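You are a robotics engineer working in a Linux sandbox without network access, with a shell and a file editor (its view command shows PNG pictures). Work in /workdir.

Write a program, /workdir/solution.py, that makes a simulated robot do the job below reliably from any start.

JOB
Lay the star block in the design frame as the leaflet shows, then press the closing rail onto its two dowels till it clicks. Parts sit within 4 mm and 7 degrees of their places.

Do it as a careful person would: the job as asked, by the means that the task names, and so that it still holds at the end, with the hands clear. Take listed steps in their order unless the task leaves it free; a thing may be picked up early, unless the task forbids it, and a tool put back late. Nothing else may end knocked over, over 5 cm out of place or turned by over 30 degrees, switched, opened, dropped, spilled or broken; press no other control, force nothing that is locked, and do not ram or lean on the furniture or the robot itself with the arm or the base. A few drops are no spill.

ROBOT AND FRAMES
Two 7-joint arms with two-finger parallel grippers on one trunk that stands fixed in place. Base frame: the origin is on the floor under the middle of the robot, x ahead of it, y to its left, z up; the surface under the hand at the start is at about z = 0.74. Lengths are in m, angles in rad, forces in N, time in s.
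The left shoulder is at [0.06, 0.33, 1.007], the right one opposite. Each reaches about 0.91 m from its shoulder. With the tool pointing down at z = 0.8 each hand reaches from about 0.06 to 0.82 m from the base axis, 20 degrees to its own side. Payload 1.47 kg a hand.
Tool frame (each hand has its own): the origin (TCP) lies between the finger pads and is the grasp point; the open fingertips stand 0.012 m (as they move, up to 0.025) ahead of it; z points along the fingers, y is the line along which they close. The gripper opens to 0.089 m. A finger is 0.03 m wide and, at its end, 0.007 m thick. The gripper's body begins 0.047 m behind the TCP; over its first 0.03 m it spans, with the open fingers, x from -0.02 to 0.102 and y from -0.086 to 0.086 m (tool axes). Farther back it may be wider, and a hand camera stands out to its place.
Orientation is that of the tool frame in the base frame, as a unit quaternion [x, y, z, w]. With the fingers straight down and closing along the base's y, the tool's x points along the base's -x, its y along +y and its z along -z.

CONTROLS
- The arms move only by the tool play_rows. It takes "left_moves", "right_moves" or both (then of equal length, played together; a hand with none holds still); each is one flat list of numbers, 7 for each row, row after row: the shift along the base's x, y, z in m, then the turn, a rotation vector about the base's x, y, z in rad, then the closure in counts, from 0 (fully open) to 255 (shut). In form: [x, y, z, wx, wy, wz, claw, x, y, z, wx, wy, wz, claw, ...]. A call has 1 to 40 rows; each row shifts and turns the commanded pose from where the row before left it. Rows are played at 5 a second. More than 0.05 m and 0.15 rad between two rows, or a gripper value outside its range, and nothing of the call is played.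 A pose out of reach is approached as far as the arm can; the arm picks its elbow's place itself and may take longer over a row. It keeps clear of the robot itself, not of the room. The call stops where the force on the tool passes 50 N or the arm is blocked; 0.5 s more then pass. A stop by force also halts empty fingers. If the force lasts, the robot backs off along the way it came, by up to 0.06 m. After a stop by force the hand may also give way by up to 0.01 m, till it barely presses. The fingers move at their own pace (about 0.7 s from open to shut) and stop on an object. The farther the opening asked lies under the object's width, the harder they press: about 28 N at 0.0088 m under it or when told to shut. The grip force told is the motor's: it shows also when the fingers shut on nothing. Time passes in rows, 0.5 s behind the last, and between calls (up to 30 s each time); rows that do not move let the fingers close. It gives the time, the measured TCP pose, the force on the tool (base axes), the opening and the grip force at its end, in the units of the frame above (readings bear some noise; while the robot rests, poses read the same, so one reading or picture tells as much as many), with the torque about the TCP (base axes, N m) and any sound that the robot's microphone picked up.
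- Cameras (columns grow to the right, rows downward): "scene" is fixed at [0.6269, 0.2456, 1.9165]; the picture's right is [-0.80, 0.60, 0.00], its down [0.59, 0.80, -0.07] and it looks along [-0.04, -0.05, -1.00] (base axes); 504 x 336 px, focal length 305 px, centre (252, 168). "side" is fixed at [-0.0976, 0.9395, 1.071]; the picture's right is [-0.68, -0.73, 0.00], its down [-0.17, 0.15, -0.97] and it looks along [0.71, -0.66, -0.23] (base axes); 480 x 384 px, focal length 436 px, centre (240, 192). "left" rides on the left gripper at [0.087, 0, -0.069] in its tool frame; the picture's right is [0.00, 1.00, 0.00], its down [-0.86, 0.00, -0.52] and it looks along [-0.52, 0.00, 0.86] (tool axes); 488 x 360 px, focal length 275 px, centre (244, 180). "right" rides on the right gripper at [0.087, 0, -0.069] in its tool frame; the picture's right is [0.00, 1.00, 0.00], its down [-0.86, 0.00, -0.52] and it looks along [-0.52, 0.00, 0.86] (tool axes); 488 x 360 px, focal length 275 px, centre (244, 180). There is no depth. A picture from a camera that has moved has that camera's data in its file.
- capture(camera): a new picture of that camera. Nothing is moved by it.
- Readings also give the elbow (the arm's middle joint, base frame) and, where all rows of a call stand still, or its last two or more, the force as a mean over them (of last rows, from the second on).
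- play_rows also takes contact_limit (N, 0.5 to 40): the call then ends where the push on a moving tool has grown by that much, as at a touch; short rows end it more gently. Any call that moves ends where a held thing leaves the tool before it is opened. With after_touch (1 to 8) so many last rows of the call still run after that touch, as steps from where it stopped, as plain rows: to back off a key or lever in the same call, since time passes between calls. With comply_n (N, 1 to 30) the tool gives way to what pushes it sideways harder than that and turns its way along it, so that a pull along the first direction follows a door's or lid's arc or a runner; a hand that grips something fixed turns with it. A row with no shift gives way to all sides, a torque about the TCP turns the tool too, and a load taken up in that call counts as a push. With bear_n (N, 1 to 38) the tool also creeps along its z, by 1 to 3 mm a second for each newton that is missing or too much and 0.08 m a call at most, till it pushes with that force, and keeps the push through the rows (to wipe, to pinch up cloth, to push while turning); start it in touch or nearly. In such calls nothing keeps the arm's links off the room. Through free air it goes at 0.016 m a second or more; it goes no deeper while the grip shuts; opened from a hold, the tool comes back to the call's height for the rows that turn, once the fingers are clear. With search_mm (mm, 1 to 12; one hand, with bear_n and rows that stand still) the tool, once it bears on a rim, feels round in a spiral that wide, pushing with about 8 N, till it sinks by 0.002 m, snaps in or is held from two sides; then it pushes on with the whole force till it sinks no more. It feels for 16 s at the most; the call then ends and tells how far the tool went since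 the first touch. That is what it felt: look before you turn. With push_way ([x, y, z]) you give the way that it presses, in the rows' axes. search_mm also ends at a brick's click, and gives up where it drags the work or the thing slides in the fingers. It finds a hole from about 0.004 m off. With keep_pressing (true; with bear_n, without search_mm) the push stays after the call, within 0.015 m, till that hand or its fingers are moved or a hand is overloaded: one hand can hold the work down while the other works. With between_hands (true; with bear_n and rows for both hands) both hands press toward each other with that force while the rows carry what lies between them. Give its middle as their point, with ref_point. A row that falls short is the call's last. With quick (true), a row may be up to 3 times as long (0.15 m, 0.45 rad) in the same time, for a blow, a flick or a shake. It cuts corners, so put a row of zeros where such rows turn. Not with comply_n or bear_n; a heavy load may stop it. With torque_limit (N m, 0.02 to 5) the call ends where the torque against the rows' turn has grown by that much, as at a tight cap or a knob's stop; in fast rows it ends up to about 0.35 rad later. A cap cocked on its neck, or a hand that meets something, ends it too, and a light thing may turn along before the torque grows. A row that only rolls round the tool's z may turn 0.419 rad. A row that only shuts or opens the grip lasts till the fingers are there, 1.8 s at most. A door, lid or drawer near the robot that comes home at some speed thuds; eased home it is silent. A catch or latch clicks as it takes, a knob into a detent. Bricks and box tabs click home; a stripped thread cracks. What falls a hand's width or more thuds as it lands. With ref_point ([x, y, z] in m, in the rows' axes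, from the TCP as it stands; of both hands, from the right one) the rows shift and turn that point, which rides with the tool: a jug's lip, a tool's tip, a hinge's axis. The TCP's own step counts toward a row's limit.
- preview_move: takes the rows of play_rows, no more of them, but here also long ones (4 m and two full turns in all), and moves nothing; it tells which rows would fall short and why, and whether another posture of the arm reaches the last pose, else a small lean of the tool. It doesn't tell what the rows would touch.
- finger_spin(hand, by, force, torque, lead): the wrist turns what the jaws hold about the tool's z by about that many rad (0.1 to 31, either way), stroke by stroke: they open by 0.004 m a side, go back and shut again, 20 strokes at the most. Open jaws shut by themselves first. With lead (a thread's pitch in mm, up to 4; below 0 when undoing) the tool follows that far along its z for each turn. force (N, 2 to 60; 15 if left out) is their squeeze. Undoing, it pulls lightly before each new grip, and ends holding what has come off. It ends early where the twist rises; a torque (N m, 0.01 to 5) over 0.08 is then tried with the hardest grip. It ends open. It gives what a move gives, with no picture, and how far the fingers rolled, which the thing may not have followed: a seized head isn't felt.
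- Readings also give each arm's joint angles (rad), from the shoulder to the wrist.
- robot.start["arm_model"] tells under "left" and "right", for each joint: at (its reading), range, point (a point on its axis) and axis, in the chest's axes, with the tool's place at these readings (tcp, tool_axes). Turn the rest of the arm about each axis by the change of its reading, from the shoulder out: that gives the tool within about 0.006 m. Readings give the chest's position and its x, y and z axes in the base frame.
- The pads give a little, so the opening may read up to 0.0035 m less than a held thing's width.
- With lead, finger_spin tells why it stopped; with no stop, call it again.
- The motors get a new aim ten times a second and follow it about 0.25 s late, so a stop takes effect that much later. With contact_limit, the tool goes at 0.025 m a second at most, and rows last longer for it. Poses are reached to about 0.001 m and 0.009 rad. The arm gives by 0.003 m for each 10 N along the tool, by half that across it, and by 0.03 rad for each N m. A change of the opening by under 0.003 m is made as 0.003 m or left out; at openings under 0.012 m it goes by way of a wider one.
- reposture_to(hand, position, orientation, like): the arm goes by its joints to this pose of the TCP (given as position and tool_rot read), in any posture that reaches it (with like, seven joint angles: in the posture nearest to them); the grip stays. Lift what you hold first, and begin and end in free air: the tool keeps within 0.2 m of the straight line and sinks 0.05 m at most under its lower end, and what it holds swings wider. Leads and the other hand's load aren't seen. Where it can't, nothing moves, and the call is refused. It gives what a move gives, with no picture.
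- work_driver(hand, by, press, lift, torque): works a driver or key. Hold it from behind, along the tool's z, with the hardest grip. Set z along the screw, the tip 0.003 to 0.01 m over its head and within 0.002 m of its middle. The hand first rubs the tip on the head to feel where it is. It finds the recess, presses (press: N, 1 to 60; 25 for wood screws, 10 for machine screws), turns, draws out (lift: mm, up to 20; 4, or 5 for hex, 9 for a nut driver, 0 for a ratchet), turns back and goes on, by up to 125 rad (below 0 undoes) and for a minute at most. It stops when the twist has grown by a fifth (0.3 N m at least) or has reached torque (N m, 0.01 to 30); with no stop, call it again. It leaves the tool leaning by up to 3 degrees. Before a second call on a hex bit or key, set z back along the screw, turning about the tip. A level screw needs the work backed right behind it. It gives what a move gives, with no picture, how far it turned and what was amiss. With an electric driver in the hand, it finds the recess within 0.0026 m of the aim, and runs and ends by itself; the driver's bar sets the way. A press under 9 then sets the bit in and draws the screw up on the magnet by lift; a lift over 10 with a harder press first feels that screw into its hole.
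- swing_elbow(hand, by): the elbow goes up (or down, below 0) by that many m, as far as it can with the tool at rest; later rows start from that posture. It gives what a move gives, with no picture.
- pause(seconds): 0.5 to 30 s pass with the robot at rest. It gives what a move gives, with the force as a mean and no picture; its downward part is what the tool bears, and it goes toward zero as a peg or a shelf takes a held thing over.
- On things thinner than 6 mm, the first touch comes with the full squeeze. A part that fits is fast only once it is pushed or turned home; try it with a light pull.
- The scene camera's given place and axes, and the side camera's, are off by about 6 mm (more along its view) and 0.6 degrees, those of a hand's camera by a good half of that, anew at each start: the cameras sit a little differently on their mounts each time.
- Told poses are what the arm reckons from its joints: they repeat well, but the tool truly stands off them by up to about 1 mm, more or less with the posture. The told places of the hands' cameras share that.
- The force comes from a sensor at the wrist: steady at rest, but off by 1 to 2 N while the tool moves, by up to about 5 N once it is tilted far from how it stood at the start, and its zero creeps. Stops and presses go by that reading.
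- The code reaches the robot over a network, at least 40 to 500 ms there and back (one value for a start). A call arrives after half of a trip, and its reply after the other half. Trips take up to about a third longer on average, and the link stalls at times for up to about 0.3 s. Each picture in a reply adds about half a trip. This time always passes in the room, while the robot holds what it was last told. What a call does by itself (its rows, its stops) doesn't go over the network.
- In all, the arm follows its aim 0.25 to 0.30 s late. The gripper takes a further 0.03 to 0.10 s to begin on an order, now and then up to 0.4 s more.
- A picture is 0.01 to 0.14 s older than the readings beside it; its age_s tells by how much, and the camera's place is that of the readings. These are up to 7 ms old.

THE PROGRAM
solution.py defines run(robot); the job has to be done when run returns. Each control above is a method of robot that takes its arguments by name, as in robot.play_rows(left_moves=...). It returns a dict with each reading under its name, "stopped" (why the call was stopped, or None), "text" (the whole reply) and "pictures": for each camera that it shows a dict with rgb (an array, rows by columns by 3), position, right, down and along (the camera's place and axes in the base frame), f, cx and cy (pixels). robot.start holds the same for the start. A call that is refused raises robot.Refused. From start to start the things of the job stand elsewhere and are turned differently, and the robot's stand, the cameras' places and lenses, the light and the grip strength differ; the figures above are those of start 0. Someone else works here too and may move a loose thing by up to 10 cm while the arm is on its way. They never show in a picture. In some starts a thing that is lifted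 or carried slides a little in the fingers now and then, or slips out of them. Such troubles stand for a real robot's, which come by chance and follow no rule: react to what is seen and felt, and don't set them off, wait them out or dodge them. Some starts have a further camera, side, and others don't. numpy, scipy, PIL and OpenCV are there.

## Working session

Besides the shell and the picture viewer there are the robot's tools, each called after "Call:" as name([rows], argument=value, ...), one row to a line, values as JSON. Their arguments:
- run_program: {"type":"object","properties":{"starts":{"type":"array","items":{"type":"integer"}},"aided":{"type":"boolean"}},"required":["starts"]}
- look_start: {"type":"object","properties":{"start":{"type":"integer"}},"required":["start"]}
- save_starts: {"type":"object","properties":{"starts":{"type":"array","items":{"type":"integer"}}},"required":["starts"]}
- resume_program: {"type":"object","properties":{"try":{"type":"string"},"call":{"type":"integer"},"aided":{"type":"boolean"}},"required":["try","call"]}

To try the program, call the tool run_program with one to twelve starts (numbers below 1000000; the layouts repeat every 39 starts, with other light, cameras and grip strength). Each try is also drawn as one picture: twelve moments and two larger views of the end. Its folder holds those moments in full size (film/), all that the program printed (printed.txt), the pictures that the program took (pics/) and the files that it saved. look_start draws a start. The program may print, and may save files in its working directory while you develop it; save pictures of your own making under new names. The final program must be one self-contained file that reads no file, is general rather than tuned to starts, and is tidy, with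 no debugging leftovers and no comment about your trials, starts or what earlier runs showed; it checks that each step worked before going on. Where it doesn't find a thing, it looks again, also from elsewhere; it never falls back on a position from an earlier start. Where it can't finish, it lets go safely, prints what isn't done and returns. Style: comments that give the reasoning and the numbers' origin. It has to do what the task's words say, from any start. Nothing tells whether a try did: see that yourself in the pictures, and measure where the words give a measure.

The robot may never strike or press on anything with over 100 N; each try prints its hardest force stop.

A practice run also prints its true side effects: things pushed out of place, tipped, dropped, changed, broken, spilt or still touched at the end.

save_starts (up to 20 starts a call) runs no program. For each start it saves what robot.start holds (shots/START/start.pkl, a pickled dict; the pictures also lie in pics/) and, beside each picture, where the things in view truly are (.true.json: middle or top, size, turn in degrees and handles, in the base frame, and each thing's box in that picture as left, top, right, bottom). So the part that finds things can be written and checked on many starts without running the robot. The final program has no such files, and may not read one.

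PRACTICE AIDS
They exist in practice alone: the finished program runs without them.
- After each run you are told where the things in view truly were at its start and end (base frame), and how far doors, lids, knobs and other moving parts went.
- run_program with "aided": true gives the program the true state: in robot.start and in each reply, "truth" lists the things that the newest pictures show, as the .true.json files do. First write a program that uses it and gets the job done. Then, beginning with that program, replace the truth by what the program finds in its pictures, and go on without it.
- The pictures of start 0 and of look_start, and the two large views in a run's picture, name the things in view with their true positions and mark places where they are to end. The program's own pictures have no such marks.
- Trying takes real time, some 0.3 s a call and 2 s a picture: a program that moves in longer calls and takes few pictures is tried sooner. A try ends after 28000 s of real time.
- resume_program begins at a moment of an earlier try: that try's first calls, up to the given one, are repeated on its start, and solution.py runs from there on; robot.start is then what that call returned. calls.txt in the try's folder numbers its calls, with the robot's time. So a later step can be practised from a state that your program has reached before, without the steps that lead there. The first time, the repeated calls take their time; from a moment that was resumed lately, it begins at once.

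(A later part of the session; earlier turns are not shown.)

```bash
cd /workdir && cat src/d_arm.py src/e_plan.py src/z_debug.py
```

```text
# ---------------------------------------------------------------- the arms

class Setback(Exception):
    """A step did not go as planned; the job has to look again."""


FULL_OPENING = 0.0888
STRETCH_LIMIT = 0.642     # of 0.649 m from shoulder to wrist with a straight elbow
TWIST_LIMIT = 155 * DEG   # the last joint ends at 175 degrees
HOVER, CLOSE = 0.09, 0.03   # the hand looks from this far behind a grasp
PLAY_TO_PICK, PLAY_TO_LEAVE = 16 * MM, 7 * MM   # the opening, over the width of what is gripped


def grip_width(kind):
    return RAIL_WIDTH if kind == "rail" else 2 * KNOB_RADIUS


def tool_axes(heading, pitch=0.0):
    """Fingers down, with the camera toward heading; pitch leans the fingers that way."""
    return rot_z(heading) @ np.diag([1.0, -1.0, -1.0]) @ rot([0, pitch, 0])


class Arm:
    def __init__(self, robot, side):
        self.robot, self.side = robot, side
        self.sign = 1 if side == "left" else -1
        self.shoulder = np.add(robot.start["chest position"], robot.start["arm_model"][side]["point"][0])
        rest = np.array([0.33, 0.56 * self.sign, 1.05])   # high up, out of the other arm's way
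        self.rest, self.rest_joints = Pose(rest, tool_axes(self.bearing(rest))), None
        self.mount, self.table_colour = Pose(), None
        self.closure, self.sounds = 0, []
        self.load = self.held = None   # the kind of thing in the fingers, and its pose in the tool frame
        self.read(robot.start)

    def listen(self, reply):
        self.sounds += [line for line in reply["text"].splitlines() if line.startswith("heard")]
        return reply

    def read(self, reply):
        own = {key[len(self.side) + 1:]: value for key, value in reply.items() if key.startswith(self.side)}
        self.pose = Pose(own["position"], Rotation.from_quat(own["tool_rot"]).as_matrix())
        self.opening, self.force, self.joints = own["width"], np.array(own["ft_force"]), own["joint angles"]
        return self.listen(reply)

    def look(self):
        picture = self.listen(self.robot.capture(camera=self.side))["pictures"][self.side]
        view = View(picture, self.pose, self.mount, self.opening, self.table_colour)
        if self.table_colour is None:
            self.table_colour = view.table_colour
        return view

    def bearing(self, point):
        return np.arctan2(point[1] - self.shoulder[1], point[0] - self.shoulder[0])

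    def twist(self, pose):
        """About the last joint's angle: 0 with the camera on the side away from the shoulder."""
        return wrap(pose.yaw - self.bearing(pose.p))

    def stretch(self, pose):
        """From shoulder to wrist. By the arm model, the wrist is 0.247 m behind the TCP and 0.076 m aside."""
        to_hand = pose.backed(0.247).p - self.shoulder
        along = to_hand @ pose.R[:, 2]
        return np.hypot(along, np.sqrt(to_hand @ to_hand - along ** 2) - 0.076)

    def reaches(self, pose):
        return self.stretch(pose) < STRETCH_LIMIT and abs(self.twist(pose)) < TWIST_LIMIT

    def hovers_over(self, grip):
        return self.pose.near(grip.backed(HOVER), 0.03, 12 * DEG)

    def viewpoint(self, point, distance, twist=0.0, pitch=CAMERA_PITCH):
        """A tool pose that shows a point just above the picture's middle, or the nearest in reach."""
        R = tool_axes(self.bearing(point) + twist, pitch)
        pose = Pose(point - R @ CAMERA(distance * unit([0, -0.1, 1])), R)
        while self.stretch(pose) > STRETCH_LIMIT - 0.015:
            pose = pose.shifted(0.01 * unit((self.shoulder - pose.p) * [1, 1, 0]))
        return pose

    def way(self, start, goal, step=0.045):
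        """Poses a row apart (0.05 m and 0.15 rad at most), turning the way round that the last joint allows."""
        joint = self.sign * self.joints[6]
        twist = joint + wrap(self.twist(start) - joint)
        turn = self.twist(goal) - twist + wrap(self.bearing(goal.p) - self.bearing(start.p))
        lean = rotvec(rot_z(-turn) @ goal.R @ start.R.T)
        rows = int(max(np.linalg.norm(goal.p - start.p) / step, np.hypot(turn, np.linalg.norm(lean)) / 0.14)) + 1
        return [Pose(start.p + t * (goal.p - start.p), rot_z(t * turn) @ rot(t * lean) @ start.R)
                for t in np.arange(rows + 1) / rows]

    def play(self, rows, **options):
        """Plays rows of shift and turn; tells whether they ran to their end without a touch."""
        moves = [float(number) for row in rows[:40] for number in (*row, self.closure)]
        stopped = self.read(self.robot.play_rows(**{self.side + "_moves": moves}, **options))["stopped"]
        if stopped and "as much as was asked" not in stopped:
            raise Setback(stopped)
        return not stopped

    def glide(self, goal, step=0.045, **options):
        """One call toward goal; two still rows let the arm catch up with its aim."""
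        way = self.way(self.pose, goal, step)
        rows = [(*(b.p - a.p), *rotvec(b.R @ a.R.T)) for a, b in zip(way, way[1:])]
        return self.play(rows + [np.zeros(6)] * 2, **options)

    def move(self, goal):
        """Through free air. A long way takes more than one call."""
        for _ in range(3):
            self.glide(goal)
            if self.pose.near(goal, 3 * MM, 2 * DEG):
                return
        raise Setback(f"the {self.side} hand fell short of its aim")

    def feel(self, goal, force, step=2 * MM):
        """Toward goal until something pushes back with force. The stop comes 0.25 s late, hence short rows."""
        return self.glide(goal, step, contact_limit=force)

    def set_opening(self, opening, now=False):
        """Takes effect with the next move, or now, with the arm at rest."""
        self.closure = round(255 * (1 - opening / FULL_OPENING))
        if now:
            self.play([np.zeros(6)] * 2)

    def holds(self):
        """The pads give, so the opening may read 3.5 mm under the width."""
        return self.load is not None and abs(self.opening - grip_width(self.load)) < 4 * MM

    def release(self):
        """Opens just enough to stay clear of the neighbours, and draws the fingers out lengthwise."""
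        self.load = None
        self.set_opening(min(self.opening + PLAY_TO_LEAVE, FULL_OPENING), now=True)
        self.move(self.pose.backed(HOVER))

    def park(self):
        if self.pose.near(self.rest, 0.02, 0.2):
            return
        try:
            self.move(self.rest)
        except Setback:   # caught in an awkward posture: go by the joints instead
            posture = {"like": self.rest_joints} if self.rest_joints else {}
            self.read(self.robot.reposture_to(hand=self.side, position=self.rest.p.tolist(), **posture,
                                              orientation=Rotation.from_matrix(self.rest.R).as_quat().tolist()))
        self.rest_joints = self.rest_joints or list(self.joints)


# ---------------------------------------------------------------- choosing a grasp

CARRY_Z = FLOOR_Z + KNOB_TOP + 0.012   # a load's underside clears the laid knobs at this height


class Grasp:
    """Tool poses on a thing, with the fingertips' lowest edge at height over its underside.

    The fingers lean by pitch toward heading; the more they lean, the nearer to their lower
    corner they take it. With slant they come down askew (pick) and turn it into line (hold).
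    """

    def __init__(self, kind, cost, height, heading, pitch, ahead=0.0, slant=0.0):
        R, tip = tool_axes(0, pitch), fingertip(0.018)
        touch, lowest = R @ [-0.012 * min(1, pitch / (40 * DEG)), 0, tip], R @ [-0.015, 0, tip]
        tool = Pose([-touch[0], 0, height - lowest[2]], R)
        self.pick, self.hold = (flat(0, 0, 0, heading) * flat(ahead, 0, 0, turn) * tool for turn in (slant, 0))
        self.cost, self.slant = cost, slant
        self.opening = (grip_width(kind) + 0.025 * abs(np.sin(slant))) / np.cos(slant) + PLAY_TO_PICK


def grasps(kind):
    """Upright fingers are best, but leaning them outward adds up to 0.18 m of reach."""
    pitches = np.array([15, 25, 35, 45, 55, 62]) * DEG
    if kind != "rail":
        return [Grasp(kind, pitch ** 2 + 2 * ramp(pitch, 45 * DEG, 62 * DEG), PATCH_THICK + 3.5 * MM, heading, pitch)
                for heading in np.arange(0, 360, 15) * DEG for pitch in (5 * DEG, *pitches)]
    # Off its middle, so that the camera sees one end, and best above the patches beside its place.
    places = [(20 * abs(ahead - 0.04), heading, ahead)
              for heading in (0, np.pi) for ahead in (0.04, 0.065, 0.09, -0.05, -0.075)]
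    straight = [Grasp(kind, cost + 4 * pitch ** 2 + 100 * (8 * MM - height), height, heading, pitch, ahead)
                for cost, heading, ahead in places for pitch in (0, *pitches) for height in (8 * MM, 4 * MM)]
    # A far rail that lies crosswise is only reached askew, with much of the pads on it.
    askew = [Grasp(kind, cost + 4 + 4 * abs(slant), 3 * MM, heading, 45 * DEG, ahead, slant)
             for cost, heading, ahead in places for slant in np.array([-50, -38, -26, -14, 14, 26, 38, 50]) * DEG]
    return straight + askew


def box_points(xs, ys, zs):
    return np.array([[x, s * y, z] for x in xs for y in ys for z in zs for s in (1, -1)])


def hand_points(opening):
    """Points on the fingers, close enough together to meet a knob, and on the palm and the camera."""
    tip, inner = fingertip(opening), opening / 2
    return np.r_[box_points(np.linspace(-0.015, 0.015, 5), (inner, inner + 7 * MM), tip - np.array([0, 0.009, 0.018])),
                 box_points((-0.016, 0, 0.016), (inner + 12 * MM,), tip - np.array([0.02, 0.035])),
                 box_points((-0.02, 0.02), (0, 0.035, 0.07), (-0.047, -0.077)),
                 box_points((-0.045, 0.045), (0, 0.045), (-0.09, -0.15, -0.22)),
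                 box_points((0.06, 0.105), (0, 0.04), (-0.047, -0.11))]


def crowding(points, obstacles):
    """A cost for coming within 8 mm of the (shape, pose) obstacles, and within 30 mm of the leaflet."""
    cost = 0.0
    for shape, pose in obstacles:
        local = pose.inv()(points)
        if shape is LEAFLET:   # it is placed to about 15 mm
            cost += (max(0.03 - shape.distance(local).min(), 0) / 0.012) ** 2
        elif np.linalg.norm(local, axis=1).min() < shape.radius + 0.03:
            gap = shape.distance(local).min()
            cost += ramp(gap, 8 * MM, 0) ** 2 + 20 * ramp(gap, MM, -4 * MM)
    return cost


def strain(arm, grip, lift):
    """A cost for nearing the arm's limits at a tool pose, behind it and over it; infinite beyond them."""
    stretch = max(arm.stretch(pose) for pose in (grip, grip.backed(HOVER), grip.raised(lift)))
    twist = abs(arm.twist(grip))
    if stretch > STRETCH_LIMIT - 0.003 or twist > TWIST_LIMIT - 12 * DEG:
        return np.inf
    return 0.5 * ramp(stretch, 0.58, STRETCH_LIMIT) ** 2 + 0.4 * (twist / (120 * DEG)) ** 4


class Plan:
    """One hand takes a thing, at the tool pose grip, and leaves it at goal, at the tool pose drop."""

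    def __init__(self, cost, arm, thing, grasp, goal):
        self.cost, self.arm, self.thing, self.grasp, self.goal = cost, arm, thing, grasp, goal
        self.grip, self.drop = thing.pose * grasp.pick, goal * grasp.hold


def choose_plan(arms, thing, goals, obstacles, failed):
    """The cheapest way for one hand to take a thing to one of the (cost, pose) goals, or None.

    failed lists tool poses at which something went wrong; others are preferred.
    """
    plans = []
    for arm, grasp in itertools.product(arms, grasps(thing.kind)):
        grip = thing.pose * grasp.pick
        cost = grasp.cost + strain(arm, grip, CARRY_Z - thing.pose.p[2])
        if cost < np.inf:
            cost += 0.15 * (not arm.hovers_over(grip))   # staying saves a second look
            plans += [Plan(cost + more + strain(arm, goal * grasp.hold, CARRY_Z - goal.p[2]), arm, thing, grasp, goal)
                      for more, goal in goals]
    best, limit = None, 25   # beyond that the hand would run into something
    for plan in sorted(plans, key=lambda plan: plan.cost):
        if plan.cost >= limit:
            break
        for tool, opening in ((plan.grip, plan.grasp.opening), (plan.drop, grip_width(thing.kind) + PLAY_TO_LEAVE)):
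            points = hand_points(opening)
            plan.cost += crowding(np.concatenate([tool.backed(back)(points) for back in (0, 0.012, CLOSE)]), obstacles)
            plan.cost += 0.7 * sum(tool.near(pose, 0.02, 35 * DEG) for pose in failed)
        if plan.cost < limit:
            best, limit = plan, plan.cost
    return best


# ---------------------------------------------------------------- development only
import pickle, time, traceback
np.set_printoptions(suppress=True, precision=1, linewidth=200)
_log = open("log.txt", "w"); _views = []; _T = {"t": 0, "truth": []}
def L(*a): print("%6.1f" % _T["t"], *a, file=_log, flush=True)
def PS(P): return "%s y%.1f t%.1f" % (P.p * 1e3, P.yaw / DEG, P.tilt / DEG)
Fit.__repr__ = lambda s: "%s %s sup %.2f out %.2f col %.2f mark %.2f share %.2f n %d" % (s.kind, PS(s.pose), s.support, s.outline, s.colour, s.mark, s.share, len(s.points))
_listen = Arm.listen
def listen(self, r):
    _T["t"] = r.get("t", _T["t"])
    for l in r["text"].splitlines():
        if l.startswith("heard"): L("SOUND", l)
    if "truth" in r and r.get("pictures"): _T["truth"] = r["truth"]
    if r.get("pictures") and self.side in r["pictures"] and r is not self.robot.start:
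        c = dict(r["pictures"][self.side]); c.update(side=self.side, tool=(self.pose.p, self.pose.R), opening=self.opening, mount=(self.mount.p, self.mount.R), table=self.table_colour, truth=r.get("truth"), t=_T["t"], load=self.load, held=(self.held.p, self.held.R) if self.load else None)
        _views.append(c); L("  look", len(_views) - 1, self.side)
    return _listen(self, r)
Arm.listen = listen
def _wrap(owner, name, after=None, before=None):
    f = getattr(owner, name) if owner else globals()[name]
    def g(*a, **k):
        if before: before(*a, **k)
        r = f(*a, **k)
        if after: after(r, *a, **k)
        return r
    setattr(owner, name, g) if owner else globals().__setitem__(name, g)
_depth = [0]
def _quiet(name):
    f = globals()[name]
    def g(*a, **k):
        _depth[0] += 1
        try: r = f(*a, **k)
        finally: _depth[0] -= 1
        if not _depth[0] and r is not None and r != []: L("    ", name, r)
        return r
    globals()[name] = g
for n in ("fit", "fit_held", "fit_loose", "fit_frame", "find_things", "find_frame"): _quiet(n)
_wrap(Arm, "feel", lambda r, a, goal, *x: L("  feel", "free" if r else "TOUCH", (a.pose.p - goal.p) * 1e3, "F", a.force, "w %.1f" % (a.opening * 1e3)))
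_wrap(Arm, "move", lambda r, a, goal: L("  move", a.side, PS(goal), "err", (a.pose.p - goal.p) * 1e3, "%.1f" % (np.linalg.norm(rotvec(a.pose.R @ goal.R.T)) / DEG), "w %.1f" % (a.opening * 1e3)))
_wrap(Job, "pick", before=lambda j, p: L("PICK", p.thing.kind, p.arm.side, "cost %.1f pitch %.0f twist %.0f>%.0f slant %.0f" % (p.cost, p.grasp.pick.tilt / DEG, p.arm.twist(p.grip) / DEG, p.arm.twist(p.drop) / DEG, p.grasp.slant / DEG), PS(p.thing.pose), "to", PS(p.goal)))
_wrap(Job, "lay", before=lambda j, s: L("LAY", s, STEPS[s][0], "loose", "".join(t.kind[0] for t in j.loose)))
_wrap(Job, "check_laid", lambda r, j, v, fr, s: L("  CHECK", s, r, PS(STEPS[s][1].inv() * j.laid[s]) if r else ""))
_wrap(Job, "survey", lambda r, j: L("SURVEY frame", PS(j.frame), "leaflet", PS(j.leaflet), "".join(t.kind[0] for t in j.loose)))
_wrap(Job, "inspect", before=lambda j: L("INSPECT"))
_wrap(Job, "free_hands", before=lambda j: L("FREE"))
_wrap(Job, "press_rail", before=lambda j: L("PRESS"))
_wrap(None, "camera_mount", lambda r, fits: L("MOUNT", r[0].p * 1e3, rotvec(r[0].R) / DEG, PS(r[1]), "worst %.1f" % (r[2] * 1e3), len(fits)))
_wrap(Arm, "play", lambda r, a, rows, **k: L("  press F", a.force, a.pose.p * 1e3) if a.force[2] > 7 else None)
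_init = Setback.__init__
def _si(self, *a): _init(self, *a); L("SETBACK", *a)
Setback.__init__ = _si
_run = run
def run(robot):
    try: _run(robot)
    except Exception: traceback.print_exc(); traceback.print_exc(file=_log)
    finally:
        for c in _views: c["rgb"] = cv2.imencode(".png", c["rgb"])[1]
        pickle.dump(_views, open("views.pkl", "wb")); _log.flush(); print("t", _T["t"], "views", len(_views))
```

```bash
cd /workdir && cat src/f_job.py
```

```text
# ---------------------------------------------------------------- the job

STEPS = SLOTS + [("rail", RAIL_PLACE)]
RAIL_STEP = len(SLOTS)
KINDS = ("blue", "yellow", "red", "white", "rail")
# From 0.44 m up, views of these points cover what the left and the right hand can reach.
SURVEY = ([(0.42, 0.22), (0.50, 0.60), (0.72, 0.40)], [(0.42, -0.22), (0.75, -0.18)])


def apart(a, b):
    return np.linalg.norm(a.p[:2] - b.p[:2])


def cheapest(plans):
    return min(filter(None, plans), key=lambda plan: plan.cost, default=None)


def in_place(step, pose):
    """The job allows 4 mm and 7 degrees; 1 mm and 2 degrees of that are left for the camera's error."""
    kind, slot = STEPS[step]
    shape = SHAPES[kind]
    pose = shape.turned_like(pose, slot)
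    middle = np.r_[shape.outline.mean(0), 0]
    shift = max(apart(pose, slot), np.linalg.norm((pose(middle) - slot(middle))[:2]))
    clear_of_rail = kind == "rail" or footprint(shape, pose)[:, 0].min() > DOWEL_X + RAIL_WIDTH / 2
    return shift < 3 * MM and abs(wrap(pose.yaw - slot.yaw)) < 5 * DEG and clear_of_rail


class Job:
    def __init__(self, robot):
        self.arms = [Arm(robot, side) for side in ("left", "right")]
        self.frame = self.leaflet = None
        self.views, self.surveys = [], 0   # the last survey's pictures
        self.calibrated = []
        self.loose = []    # fits of the things that still lie about
        self.laid = {}     # for each step that is done, the thing's pose in the frame
        self.failed = []   # tool poses tried in vain for the present step
        self.inspections = self.presses = 0

    # ------------------------------------------------------------ what is where

    def fixtures(self):
        """(shape, pose) pairs. The frame is 1 mm low so as not to hide what lies on it."""
        return [(FRAME, self.frame.raised(-MM)), (LEAFLET, self.leaflet * LEAFLET_AXES)]

    def laid_things(self, frame, but=None):
        return [(SHAPES[STEPS[step][0]], frame * pose) for step, pose in self.laid.items() if step != but]

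    def obstacles(self, but):
        loose = [(SHAPES[thing.kind], thing.pose) for thing in self.loose if thing is not but]
        return self.fixtures() + self.laid_things(self.frame) + loose

    def on_frame(self, thing):
        return np.abs(self.frame.inv()(thing.pose.p)[:2]).max() < OUTER

    def is_laid(self, thing):
        return any(STEPS[step][0] == thing.kind and apart(self.frame * pose, thing.pose) < 0.012
                   for step, pose in self.laid.items())

    def note(self, found):
        """A new sighting replaces older ones of the same thing."""
        self.loose = [old for old in self.loose
                      if old.kind != found.kind or apart(old.pose, found.pose) > 0.6 * SHAPES[old.kind].radius]
        if not self.is_laid(found):
            self.loose.append(found)

    def notice(self, view, middle, half):
        """Forgets loose things that this view shows to be gone, and notes those around middle."""
        fixtures = self.fixtures()

        def gone(thing):
            face = thing.pose(SHAPES[thing.kind].face)
            return view.sees(face, fixtures).mean() > 0.7 and view.likeness(thing.kind, face, fixtures) < 0.3

        self.loose = [thing for thing in self.loose if not gone(thing)]
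        for kind in KINDS:
            for found in find_things(view, kind, middle, half, self.frame, fixtures):
                self.note(found)

    def free_spots(self, kind, yaw):
        """(cost, pose) of bare table before the frame, where a thing can wait; best turned to yaw."""
        shape, spots = SHAPES[kind], []
        for x, y in itertools.product((-0.19, -0.24, -0.29), np.arange(-0.2, 0.21, 0.05)):
            spot = Pose(self.frame([x, y, -FLOOR_HEIGHT]), rot_z(yaw))
            area = spot(shape.face * [1.3, 1.3, 0])
            bare = max(view.likeness("table", area) for view in self.views)
            crowd = sum(crowding(area + offset, self.obstacles(None)) for offset in ring(0.02))
            spots.append((10 * (1 - bare) + crowd + 0.1 * np.hypot(x, y), spot))
        turns = (0,) if shape is RAIL else (0, 45 * DEG, -45 * DEG, 90 * DEG, -90 * DEG, np.pi)
        return [(cost + 0.4 * abs(turn), pose) for cost, spot in sorted(spots, key=lambda pair: pair[0])[:3]
                for turn in turns for pose in shape.turns(spot * flat(0, 0, 0, turn))]

    # ------------------------------------------------------------ getting about

    def travel(self, arm, goal):
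        """With the other arm parked. Where the straight way brushes the leaflet
        or leaves the arm's reach, it is bent back toward the robot."""
        for other in self.arms:
            if other is not arm:
                other.park()
        stops = [goal]
        if self.leaflet is not None:
            points = hand_points(arm.opening)
            if arm.load:
                points = np.r_[points, arm.held(SHAPES[arm.load].prisms[0].corners)]
            to_leaflet, inward = (self.leaflet * LEAFLET_AXES).inv(), self.leaflet.R[:, 0]

            def room(pose):
                clearance = LEAFLET.distance((to_leaflet * pose)(points)).min()
                return min(clearance - 0.03, STRETCH_LIMIT - arm.stretch(pose), 0)

            ends = (arm.pose, goal)
            for line in np.arange(max(end.p @ inward for end in ends), 0.25, -0.03):
                corners = [end.shifted(min(line - end.p @ inward, 0) * inward) for end in ends]
                if min(map(room, arm.way(*corners))) > min(map(room, ends)) - MM:
                    stops = [corner for corner, end in zip(corners, ends) if apart(corner, end) > MM] + [goal]
                    break
        for stop in stops:
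            arm.move(stop)

    def look_at(self, arm, point, distance, *attitude):
        self.travel(arm, arm.viewpoint(point, distance, *attitude))
        return arm.look()

    def nearest_arm(self, point):
        return min(self.arms, key=lambda arm: np.linalg.norm(point - arm.shoulder))

    # ------------------------------------------------------------ looking about

    def survey(self):
        """Looks over the whole table with shut fingers, from other places each time."""
        shift = ring(0.07)[self.surveys * 3 % 7]
        self.surveys += 1
        self.views = []
        for arm, points in zip(self.arms, SURVEY):
            arm.set_opening(0)
            self.views += [self.look_at(arm, np.r_[xy, TABLE_Z] + shift, 0.44) for xy in points]
        fits = filter(None, (find_frame(view, view.camera.p, 0.4) for view in self.views))
        found = max(fits, key=lambda f: f.support * f.share, default=None)
        if found is None or found.support < 0.4:
            raise Setback("the design frame is not to be seen")
        if self.frame is None or not found.pose.near(self.frame, 0.015, 4 * DEG):
            self.frame = flat(*found.pose.p[:2], FLOOR_Z, found.pose.yaw)
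        self.leaflet = find_leaflet(self.views, self.frame)
        self.loose = []
        for view in self.views:
            self.notice(view, view.camera.p, 0.4)

    def calibrate(self, arm):
        """A camera sits about 4 mm off its told place. Seen from several sides, the frame shows which way."""
        arm.set_opening(FULL_OPENING)
        attitudes = np.array([(-110, 0), (-30, 30), (20, 0), (110, 0)]) * DEG
        views = [self.look_at(arm, self.frame.p, 0.26, *attitude) for attitude in attitudes]
        frame = self.frame
        for _ in range(2):
            fits = [f for f in (fit_frame(view, frame) for view in views) if f.support > 0.5 and len(f.points) > 50]
            if len(fits) < 3:
                raise Setback("the design frame is not where it was")
            mount, frame, worst = camera_mount(fits)
            for view in views:
                view.camera = view.told * mount
        if worst > 3 * MM:
            raise Setback("the views of the design frame disagree")
        arm.mount, self.frame = mount, frame
        self.calibrated.append(arm)

    def check_laid(self, view, frame, step):
        """Whether the view shows this step's thing in its place; its pose is kept if so."""
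        kind, slot = STEPS[step]
        others = [(FRAME, frame.raised(-MM)), *self.laid_things(frame, step)]
        found = fit(view, kind, frame * self.laid.get(step, slot), (5, 5, 0.7, 1, 1, 8), others, 5 * MM)
        pose = frame.inv() * found.pose
        good = found.score > 1.2 and found.colour > 0.7 and found.share > 0.3 and in_place(step, pose)
        if good:
            self.laid[step] = flat(*pose.p[:2], 0, pose.yaw)
        return good

    def inspect(self):
        """Looks the frame over from above. What two views fail to show in its place counts as not laid."""
        arm, doubted = self.nearest_arm(self.frame.p), set(self.laid)
        arm.set_opening(FULL_OPENING)
        for _ in range(2):
            twist = (0, 70 * DEG, -70 * DEG)[self.inspections % 3]
            self.inspections += 1
            view = self.look_at(arm, self.frame.p, 0.25, twist, 20 * DEG)
            found = fit_frame(view, self.frame, self.laid_things(self.frame), (4, 4, 1, 0.2, 0.2, 2))
            if found.support < 0.45:
                found = find_frame(view, self.frame.p, 0.15)
                if found is None or found.support < 0.45:
                    self.views = []   # calls for a new survey
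                    raise Setback("the design frame is not where it was")
            if not found.pose.near(self.frame, 2 * MM, DEG):
                self.frame = flat(*found.pose.p[:2], self.frame.p[2], found.pose.yaw)
            doubted = {step for step in doubted if not self.check_laid(view, found.pose, step)}
            if not doubted:
                break
        for step in doubted:
            del self.laid[step]
        self.notice(view, self.frame.p, 0.2)

    # ------------------------------------------------------------ taking

    def plan(self, step, things):
        """The best way to bring one of the things to its place, or first to where it is easier to take."""
        kind, slot = STEPS[step]
        place = self.frame * slot

        def best(things, goals):
            return cheapest(choose_plan(self.arms, t, goals(t.kind), self.obstacles(t), self.failed) for t in things)

        direct = best([t for t in things if t.kind == kind], lambda kind: [(0, p) for p in SHAPES[kind].turns(place)])
        if direct and direct.cost < 3.5:
            return direct
        # A way round by the table takes a second pick, and has to be clearly better.
        return cheapest([direct, best(things, lambda kind: [
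            (cost + 2 + 0.5 * len(self.failed), spot) for cost, spot in self.free_spots(kind, place.yaw)])])

    def approach(self, step):
        """Brings a hand over a thing for this step, and gives the plan once it has seen it from there."""
        kind, view = STEPS[step][0], None
        for _ in range(6):
            # Whatever lies astray in the frame has to go first.
            things = [t for t in self.loose if self.on_frame(t)] or [t for t in self.loose if t.kind == kind]
            plan = (self.plan(step, [t for t in things if t.view is view]) if view else None) or self.plan(step, things)
            if plan is None:
                self.views = []   # calls for a new survey
                raise Setback(f"no {kind} part is to be seen within reach")
            arm = plan.arm
            if plan.thing.view is view and arm.hovers_over(plan.grip):
                return plan
            arm.set_opening(plan.grasp.opening)
            self.travel(arm, plan.grip.backed(HOVER))
            view = arm.look()
            self.loose.remove(plan.thing)
            self.notice(view, plan.thing.pose.p, 0.14)
        raise Setback(f"the {kind} part is not where it was")

    def pick(self, plan):
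        arm, kind, grasp = plan.arm, plan.thing.kind, plan.grasp
        arm.set_opening(grasp.opening)
        arm.move(plan.grip.backed(CLOSE))
        found = fit_loose(arm.look(), kind, plan.thing.pose, self.fixtures() + self.laid_things(self.frame))
        if found.score < 1.2 or found.colour < 0.6 or not (found.pose * grasp.pick).near(plan.grip, 6 * MM, 12 * DEG):
            raise Setback(f"the {kind} part has moved")
        if not arm.feel(found.pose * grasp.pick, 5, 3 * MM):
            raise Setback(f"the fingers met something on their way to the {kind} part")
        self.loose.remove(plan.thing)
        arm.load, arm.held = kind, grasp.hold.inv()
        if not grasp.slant:
            arm.held = arm.pose.inv() * found.pose
        arm.set_opening(0, now=True)
        if not arm.holds():
            raise Setback(f"the fingers missed the {kind} part")
        lying = arm.pose * arm.held
        arm.move(flat(*lying.p[:2], CARRY_Z, lying.yaw) * arm.held.inv())
        self.check_load(arm)

    def check_load(self, arm):
        """A load may slide between the fingers, so its pose there is measured before each use."""
        if not arm.holds():
            raise Setback("the part slipped out of the fingers")
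        view = arm.look()
        found = fit_held(view, arm.load, view.tool * arm.held)
        if found.score < 1.0 or found.colour < 0.6:
            raise Setback("the part is not where it should be in the fingers")
        arm.held = view.tool.inv() * found.pose
        return view

    # ------------------------------------------------------------ putting

    def carry(self, arm, goal):
        self.travel(arm, goal.raised(CARRY_Z - goal.p[2]) * arm.held.inv())

    def set_down(self, arm, spot):
        kind = arm.load
        self.carry(arm, spot)
        arm.feel(spot.raised(-3 * MM) * arm.held.inv(), 3, 3 * MM)
        arm.release()
        self.notice(arm.look(), spot.p, SHAPES[kind].radius + 0.06)

    def sight(self, arm):
        """Measures load and frame in one picture, which cancels most of the arm's own error."""
        view = self.check_load(arm)
        others = [(SHAPES[arm.load], view.tool * arm.held), *self.laid_things(self.frame)]
        found = fit(view, "frame", self.frame, (1.5, 1.5, 1, 0.2, 0.2, 0.4), others, 3 * MM)
        if found.support < 0.35:
            raise Setback("the design frame is not where it was")
        return found.pose

    def way_in(self, step):
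        """Where to lower a patch: shifted toward free floor, if possible 3.5 mm from walls and neighbours."""
        kind, slot = STEPS[step]
        if kind == "rail":
            return slot
        shifts = np.mgrid[-6:6.1:0.25, -6:6.1:0.25].reshape(2, -1).T * MM
        others = WALLS + [disc(DOWEL_RADIUS, *top[:2]) for top in DOWEL_TOPS]
        others += [footprint(shape, pose) for shape, pose in self.laid_things(Pose())]
        lack = [np.maximum(3.5 * MM - gaps(footprint(SHAPES[kind], slot), other, shifts), 0) for other in others]
        return slot.shifted(np.r_[shifts[(np.square(lack).sum(0) + 0.02 * (shifts ** 2).sum(1)).argmin()], 0])

    def set_in(self, arm, step, goal):
        """Lowers the load into the frame. If it meets an edge above the floor, it is lifted and aimed anew."""
        kind, slot = STEPS[step]
        turn = flat(0, 0, 0, SHAPES[kind].turned_like(slot, self.frame.inv() * goal).yaw - slot.yaw)
        slot, entry = slot * turn, self.way_in(step) * turn
        # The dowels rub in the rail's holes with about 4 N, and it stops short of the floor until it is pressed.
        above, force, floor = (DOWEL_HEIGHT + 4 * MM, 8, 4 * MM) if kind == "rail" else (WALL_HEIGHT + 5 * MM, 3, 2.5 * MM)
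        self.carry(arm, self.frame * entry)
        frame = self.sight(arm)
        for nudge in ring(1.2 * MM)[[0, 0, 1, 3, 5]]:
            aim = entry.shifted(nudge)
            for _ in range(3):
                arm.move((frame * aim).raised(above) * arm.held.inv())
                frame = self.sight(arm)
                if (arm.pose * arm.held).near((frame * aim).raised(above), 1.2 * MM, 1.5 * DEG):
                    break
            arm.feel((frame * aim).raised(-3 * MM) * arm.held.inv(), force, 1.5 * MM)
            height = (frame.inv() * arm.pose * arm.held).p[2]
            if height < floor:
                break
        else:
            raise Setback(f"the {kind} part does not go into its place")
        if kind != "rail":
            arm.feel((frame * slot).raised(height + 0.5 * MM) * arm.held.inv(), 4, MM)
        arm.release()
        view = arm.look()
        frame = fit(view, "frame", frame, (1.5, 1.5, 1, 0.2, 0.2, 0.4), self.laid_things(frame), 3 * MM).pose
        self.laid[step] = STEPS[step][1]
        if not self.check_laid(view, frame, step):
            raise Setback(f"the {kind} part is not seen to lie in its place")

    def lay(self, step):
        plan = self.approach(step)
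        self.failed += [plan.grip, plan.drop]
        self.pick(plan)
        if plan.goal.p[2] < TABLE_Z + FLOOR_HEIGHT / 2:
            self.set_down(plan.arm, plan.goal)
        else:
            self.set_in(plan.arm, step, plan.goal)
            self.failed = []

    # ------------------------------------------------------------ closing

    def clicked(self):
        return any(word in sound for arm in self.arms for sound in arm.sounds for word in ("snap", "click"))

    def press_rail(self):
        """The rail would slide in the pads, so shut fingertips press it: in the middle, then over each dowel."""
        along = (0, DOWEL_Y, -DOWEL_Y)[self.presses % 3]
        self.presses += 1
        top = self.frame * RAIL_PLACE * flat(along, 0, RAIL_HEIGHT + fingertip(0), 0)
        arm = self.nearest_arm(top.p)
        tool = min((Pose(top.p, tool_axes(turn.yaw)) for turn in RAIL.turns(top)), key=lambda p: abs(arm.twist(p)))
        arm.set_opening(0)
        self.travel(arm, tool.raised(0.04))
        arm.move(tool.raised(0.012))
        unloaded = arm.force
        arm.feel(tool.raised(-4 * MM), 4)
        for _ in range(25):
            push = arm.force - unloaded
            if self.clicked() or push[2] > 44:   # the robot stops by itself at 50 N
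                break
            # 2 mm add about 4 N. The arm bows sideways under that, so it yields to the side force.
            arm.play([(*push[:2] / 6 * MM, -2 * MM, 0, 0, 0), np.zeros(6), np.zeros(6)])
        arm.move(tool.raised(HOVER))
        if not self.clicked():
            raise Setback("the rail has not clicked")

    # ------------------------------------------------------------ the whole

    def missing(self):
        return [step for step in range(len(STEPS)) if step not in self.laid]

    def free_hands(self):
        """A load goes onto bare table; empty fingers draw back from whatever they are near."""
        for arm in self.arms:
            if arm.holds():
                lying = arm.pose * arm.held
                arm.move(arm.pose.raised(CARRY_Z - lying.p[2]))
                spots = self.free_spots(arm.load, self.frame.yaw + np.pi / 2 if arm.load == "rail" else lying.yaw)
                self.set_down(arm, min(spots, key=lambda s: s[0] + strain(arm, s[1] * arm.held.inv(), 0.05))[1])
            elif arm.load or arm.pose.p[2] < CARRY_Z + 0.04:
                arm.release()
                self.notice(arm.look(), arm.pose.p, 0.2)

    def work(self):
        """Goes on from whatever is known to be done."""
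        self.free_hands()
        if not self.views or self.leaflet is None:
            self.survey()
        for arm in reversed(self.arms):
            if arm not in self.calibrated:
                self.calibrate(arm)
        if self.laid or self.failed:
            self.inspect()
        while self.missing():
            self.lay(self.missing()[0])
            if len(self.failed) > 8 + 4 * self.inspections:
                raise Setback("no grasp serves for the next part")
            if self.missing() == [RAIL_STEP] and not self.failed:
                self.inspect()
        if not self.clicked():
            self.press_rail()
        self.inspect()
        if self.missing():
            raise Setback("a part has left its place")


def run(robot):
    job, done = Job(robot), False
    for _ in range(20):
        try:
            job.work()
            done = True
            break
        except (Setback, robot.Refused) as why:
            print(f"Looking again: {why}.")
    for arm in job.arms:
        arm.park()
    print("done" if done else "not done", job.missing())
```

```bash
cd /workdir && cat dv.py sb.sh u1.py u2.py u7.py t9.py; ls runs; ls runs/010_start1 | head -30; ls shots | wc -l
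```

```text
import pickle,glob,time,sys
exec(''.join(open(f).read() for f in ['src/a_head.py','src/b_shapes.py','src/c_vision.py','src/d_arm.py','src/e_plan.py','src/f_job.py']))
from mont import mont
np.set_printoptions(suppress=True,linewidth=200,precision=3)
def draw(v,fits,scale=2,others=[]):
    im=cv2.resize(v.rgb[...,::-1].astype(np.uint8),None,fx=scale,fy=scale,interpolation=cv2.INTER_CUBIC)
    for f in fits:
        pass
        for p in (v.project(f.pose(f.points))+.5)*scale-.5: cv2.circle(im,tuple((p*16).astype(int)),14,(0,255,0),-1,cv2.LINE_AA,4)
    return im
def tpose(t):
    k=t['name'].split()[0];k={'closing':'rail','design':'frame'}.get(k,k)
    if k not in SHAPES: return None,None
    P=flat(*t['centre'],t['yaw']*DEG)
    if SHAPES[k] is TRIANGLE: P=P.shifted(P.R@[-.0122,-.0122,0])
    return k,P
def PS(P): return "%s y%.1f t%.1f" % ((P.p * 1e3).round(1), P.yaw / DEG, P.tilt / DEG)
Fit.__repr__ = lambda s: "%s %s sup %.2f out %.2f col %.2f mark %.2f share %.2f n %d" % (s.kind, PS(s.pose), s.support, s.outline, s.colour, s.mark, s.share, len(s.points))
def load(run):
    V=pickle.load(open(glob.glob(f'runs/{run}/views.pkl')[0],'rb'))
    for c in V: c['rgb']=cv2.imdecode(c['rgb'],1)
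    return V
def mk(c):
    v=type('x',(),{'told':Pose(c['position'],np.array([c[k] for k in('right','down','along')]).T)})
    return View(c,Pose(*c['tool']) if 'tool' in c else v.told*CAMERA.inv(),Pose(*c['mount']),c['opening'],c['table'])
def zoom(v,f,half=70,scale=3,gain=1):
    im=cv2.resize((v.rgb[...,::-1]*gain).clip(0,255).astype(np.uint8),None,fx=scale,fy=scale,interpolation=cv2.INTER_CUBIC)
    for p in (v.project(f.pose(f.points))+.5)*scale-.5: cv2.circle(im,tuple((p*16).astype(int)),14,(0,255,0),-1,cv2.LINE_AA,4)
    u=(v.project(f.pose(SHAPES[f.kind].face.mean(0)))*scale).astype(int);h=half*scale
    return np.pad(im,((h,h),(h,h),(0,0)))[max(u[1],0):u[1]+2*h,max(u[0],0):u[0]+2*h].copy()
def near_truth(c,v,kind=None):
    T=[(tpose(t),t) for t in c['truth']];T=[(k,P,t) for (k,P),t in T if k and k!='frame' and (kind is None or k==kind)];T.sort(key=lambda x:np.linalg.norm(x[1].p[:2]-v.tool([0,0,.04])[:2]));return T[0]
#!/bin/bash
# sb.sh run [before] : context of setbacks
grep -B${2:-5} SETBACK runs/$1/log.txt | grep -v find_things | cut -c1-${3:-135} | sed 's/ out 0.00 col 0.00 mark 0.00//; s/  */ /g'
exec(open('dv.py').read())
V=load(sys.argv[1])
for i in map(int,sys.argv[2:]):
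    c=V[i];v=mk(c)
    T=[(tpose(t),t) for t in c['truth']];T=[(k,P,t) for (k,P),t in T if k and k!='frame'];T.sort(key=lambda x:np.linalg.norm(x[1].p[:2]-v.tool([0,0,.03])[:2]))
    k,P,t=T[0];print(i,'tool',PS(v.tool),'truth',k,PS(P),t.get('tilt'),t.get('foot_top_z'))
exec(open('dv.py').read())
V=load(sys.argv[1]);ims=[]
for i in map(int,sys.argv[2:]):
    c=V[i];v=mk(c);im=draw(v,[],1);ims.append(im)
mont(ims,3,'v/a.png',1,sys.argv[2:])
exec(open('dv.py').read())
if 'nob' in sys.argv: Edges.add_button=lambda s,p,o,f:(o,f)
H={};Lo={};bad=[]
for run in [a for a in sys.argv[1:] if a!='nob']:
  for i,c in enumerate(load(run)):
    v=mk(c)
    if np.abs(c['mount'][0]).max()==0 or not c['truth']: continue
    if c['load'] and c['opening']>.01:
        try: k,P,t=near_truth(c,v,c['load'])
        except IndexError: continue
        f=fit_held(v,k,v.tool*Pose(*c['held']));top=f.pose(np.concatenate([p.corners for p in SHAPES[k].prisms]))[:,2]
        e=[f.pose.tilt/DEG-t['tilt'],wrap((f.pose.yaw-P.yaw)*SHAPES[k].symmetry)/SHAPES[k].symmetry/DEG,(top.min()-t['foot_top_z'][0])*1e3,*(f.pose.p-P.p)[:2]*1e3,f.score,f.colour]
        H.setdefault(k,[]).append(e)
        if abs(e[0])>3 or abs(e[1])>2 or f.score<1.2: print(run,i,f,'true',PS(P),t['tilt']);bad.append(zoom(v,f,110,2,1.5))
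    elif .02<c['opening']<.04 and v.tool.p[2]<.9:
        k,P,t=near_truth(c,v)
        if t['foot_top_z'][0]>.755 or np.linalg.norm(P.p-v.tool.p)>.14 or k=='rail': continue
        f=fit_loose(v,k,flat(*P.p[:2],.745,P.yaw))
        e=[f.pose.tilt/DEG-t['tilt'],wrap((f.pose.yaw-P.yaw)*SHAPES[k].symmetry)/SHAPES[k].symmetry/DEG,(f.pose(at_height(SHAPES[k].outline,0))[:,2].min()-t['foot_top_z'][0])*1e3,*(f.pose.p-P.p)[:2]*1e3,f.score,f.colour]
        Lo.setdefault(k,[]).append(e)
for n,D in(('held',H),('loose',Lo)):
    for k,A in D.items(): A=np.array(A);print(n,k,len(A),'mean',A.mean(0).round(1),'sd',A.std(0).round(1),'min',A[:,5:].min(0))
if bad: mont(bad[:12],4,'v/a.png',.8)
exec(open('dv.py').read())
from st import truth
from types import SimpleNamespace as NS
print(CAMERA.R.T)
im=np.full((500,500,3),255,np.uint8)
for n,(k,P) in enumerate(SLOTS):
    q=footprint(SHAPES[k],P);uv=(250-q[:,::-1]*2200).astype(np.int32);cv2.fillPoly(im,[uv],{'blue':(255,120,0),'yellow':(0,220,255),'red':(0,0,255),'white':(200,200,200)}[k]);cv2.putText(im,str(n),tuple((250-P.p[1::-1]*2200).astype(int)),0,.6,(0,0,0),2)
cv2.imwrite('v/a.png',im)
for s in map(int,sys.argv[1:]):
    d=pickle.load(open(f'shots/{s}/start.pkl','rb'));d.setdefault('text','');arms=[Arm(NS(start=d),x) for x in('left','right')];T=truth(s);t0=time.time()
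    things=[];leaf=None
    for t in T:
        k,P=tpose(t)
        if k=='frame': F=flat(*P.p[:2],FLOOR_Z,P.yaw+np.pi/2)
        elif k: things.append(NS(kind=k,pose=P.raised(-.008 if k=='rail' else -.0113)))
        elif 'leaflet' in t['name']: leaf=flat(*t['centre'][:2],.74,(t['yaw']+90)*DEG)*flat(-.0965,0,0,0)
    fixed=[(FRAME,F)]+([(LEAFLET,leaf*LEAFLET_AXES)] if leaf else []);out=[]
    for k,S in SLOTS+[('rail',RAIL_PLACE)]:
        sh=SHAPES[k];goals=[(0,g) for g in sh.turns(F*S)];cands=[t for t in things if t.kind==k]
        if not cands: out.append(k[0]+'?');continue
        ob=lambda t:fixed+[(SHAPES[o.kind],o.pose) for o in things if o is not t]
        plans=[p for p in(choose_plan(arms,t,goals,ob(t),[]) for t in cands) if p];tag=''
        if not plans or min(p.cost for p in plans)>4:
            st=[(0,flat(.35,0 if k!='rail' else .2,.74,y)) for y in np.arange(0,360/sh.symmetry,45)*DEG];plans=[p for p in(choose_plan(arms,t,st,ob(t),[]) for t in cands) if p];tag='*'
        if not plans: out.append(k[0]+'!!'+str([t.pose.p[:2] for t in cands]));things.remove(cands[0]);continue
        p=min(plans,key=lambda p:p.cost);things.remove(p.thing);fixed.append((sh,F*S))
        if tag:
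            t=NS(kind=k,pose=p.goal);p2=choose_plan(arms,t,goals,ob(t)[:len(fixed)-1],[]);tag='*' if p2 and p2.cost<4 else '*!!'
        out.append('%s%s%d%s'%(k[:2] if k=='rail' else k[0],p.arm.side[0].upper(),round(p.grasp.pick.tilt/DEG),tag+('s%d'%round(p.grasp.slant/DEG) if p.grasp.slant else ''))+('(%.1f)'%p.cost if p.cost>2 else ''))
    print(s,'' if leaf else 'noleaf',*out,'%.0fs'%(time.time()-t0),flush=True)
003_start0
004_start0
005_start0
006_start1
007_start14
007_start17
007_start18
007_start22
007_start23
007_start29
007_start3
007_start8
008_start14
009_start14
010_start1
010_start14
calls.txt
film
film.png
log.txt
pics
printed.txt
solution.py
views.pkl
39
```

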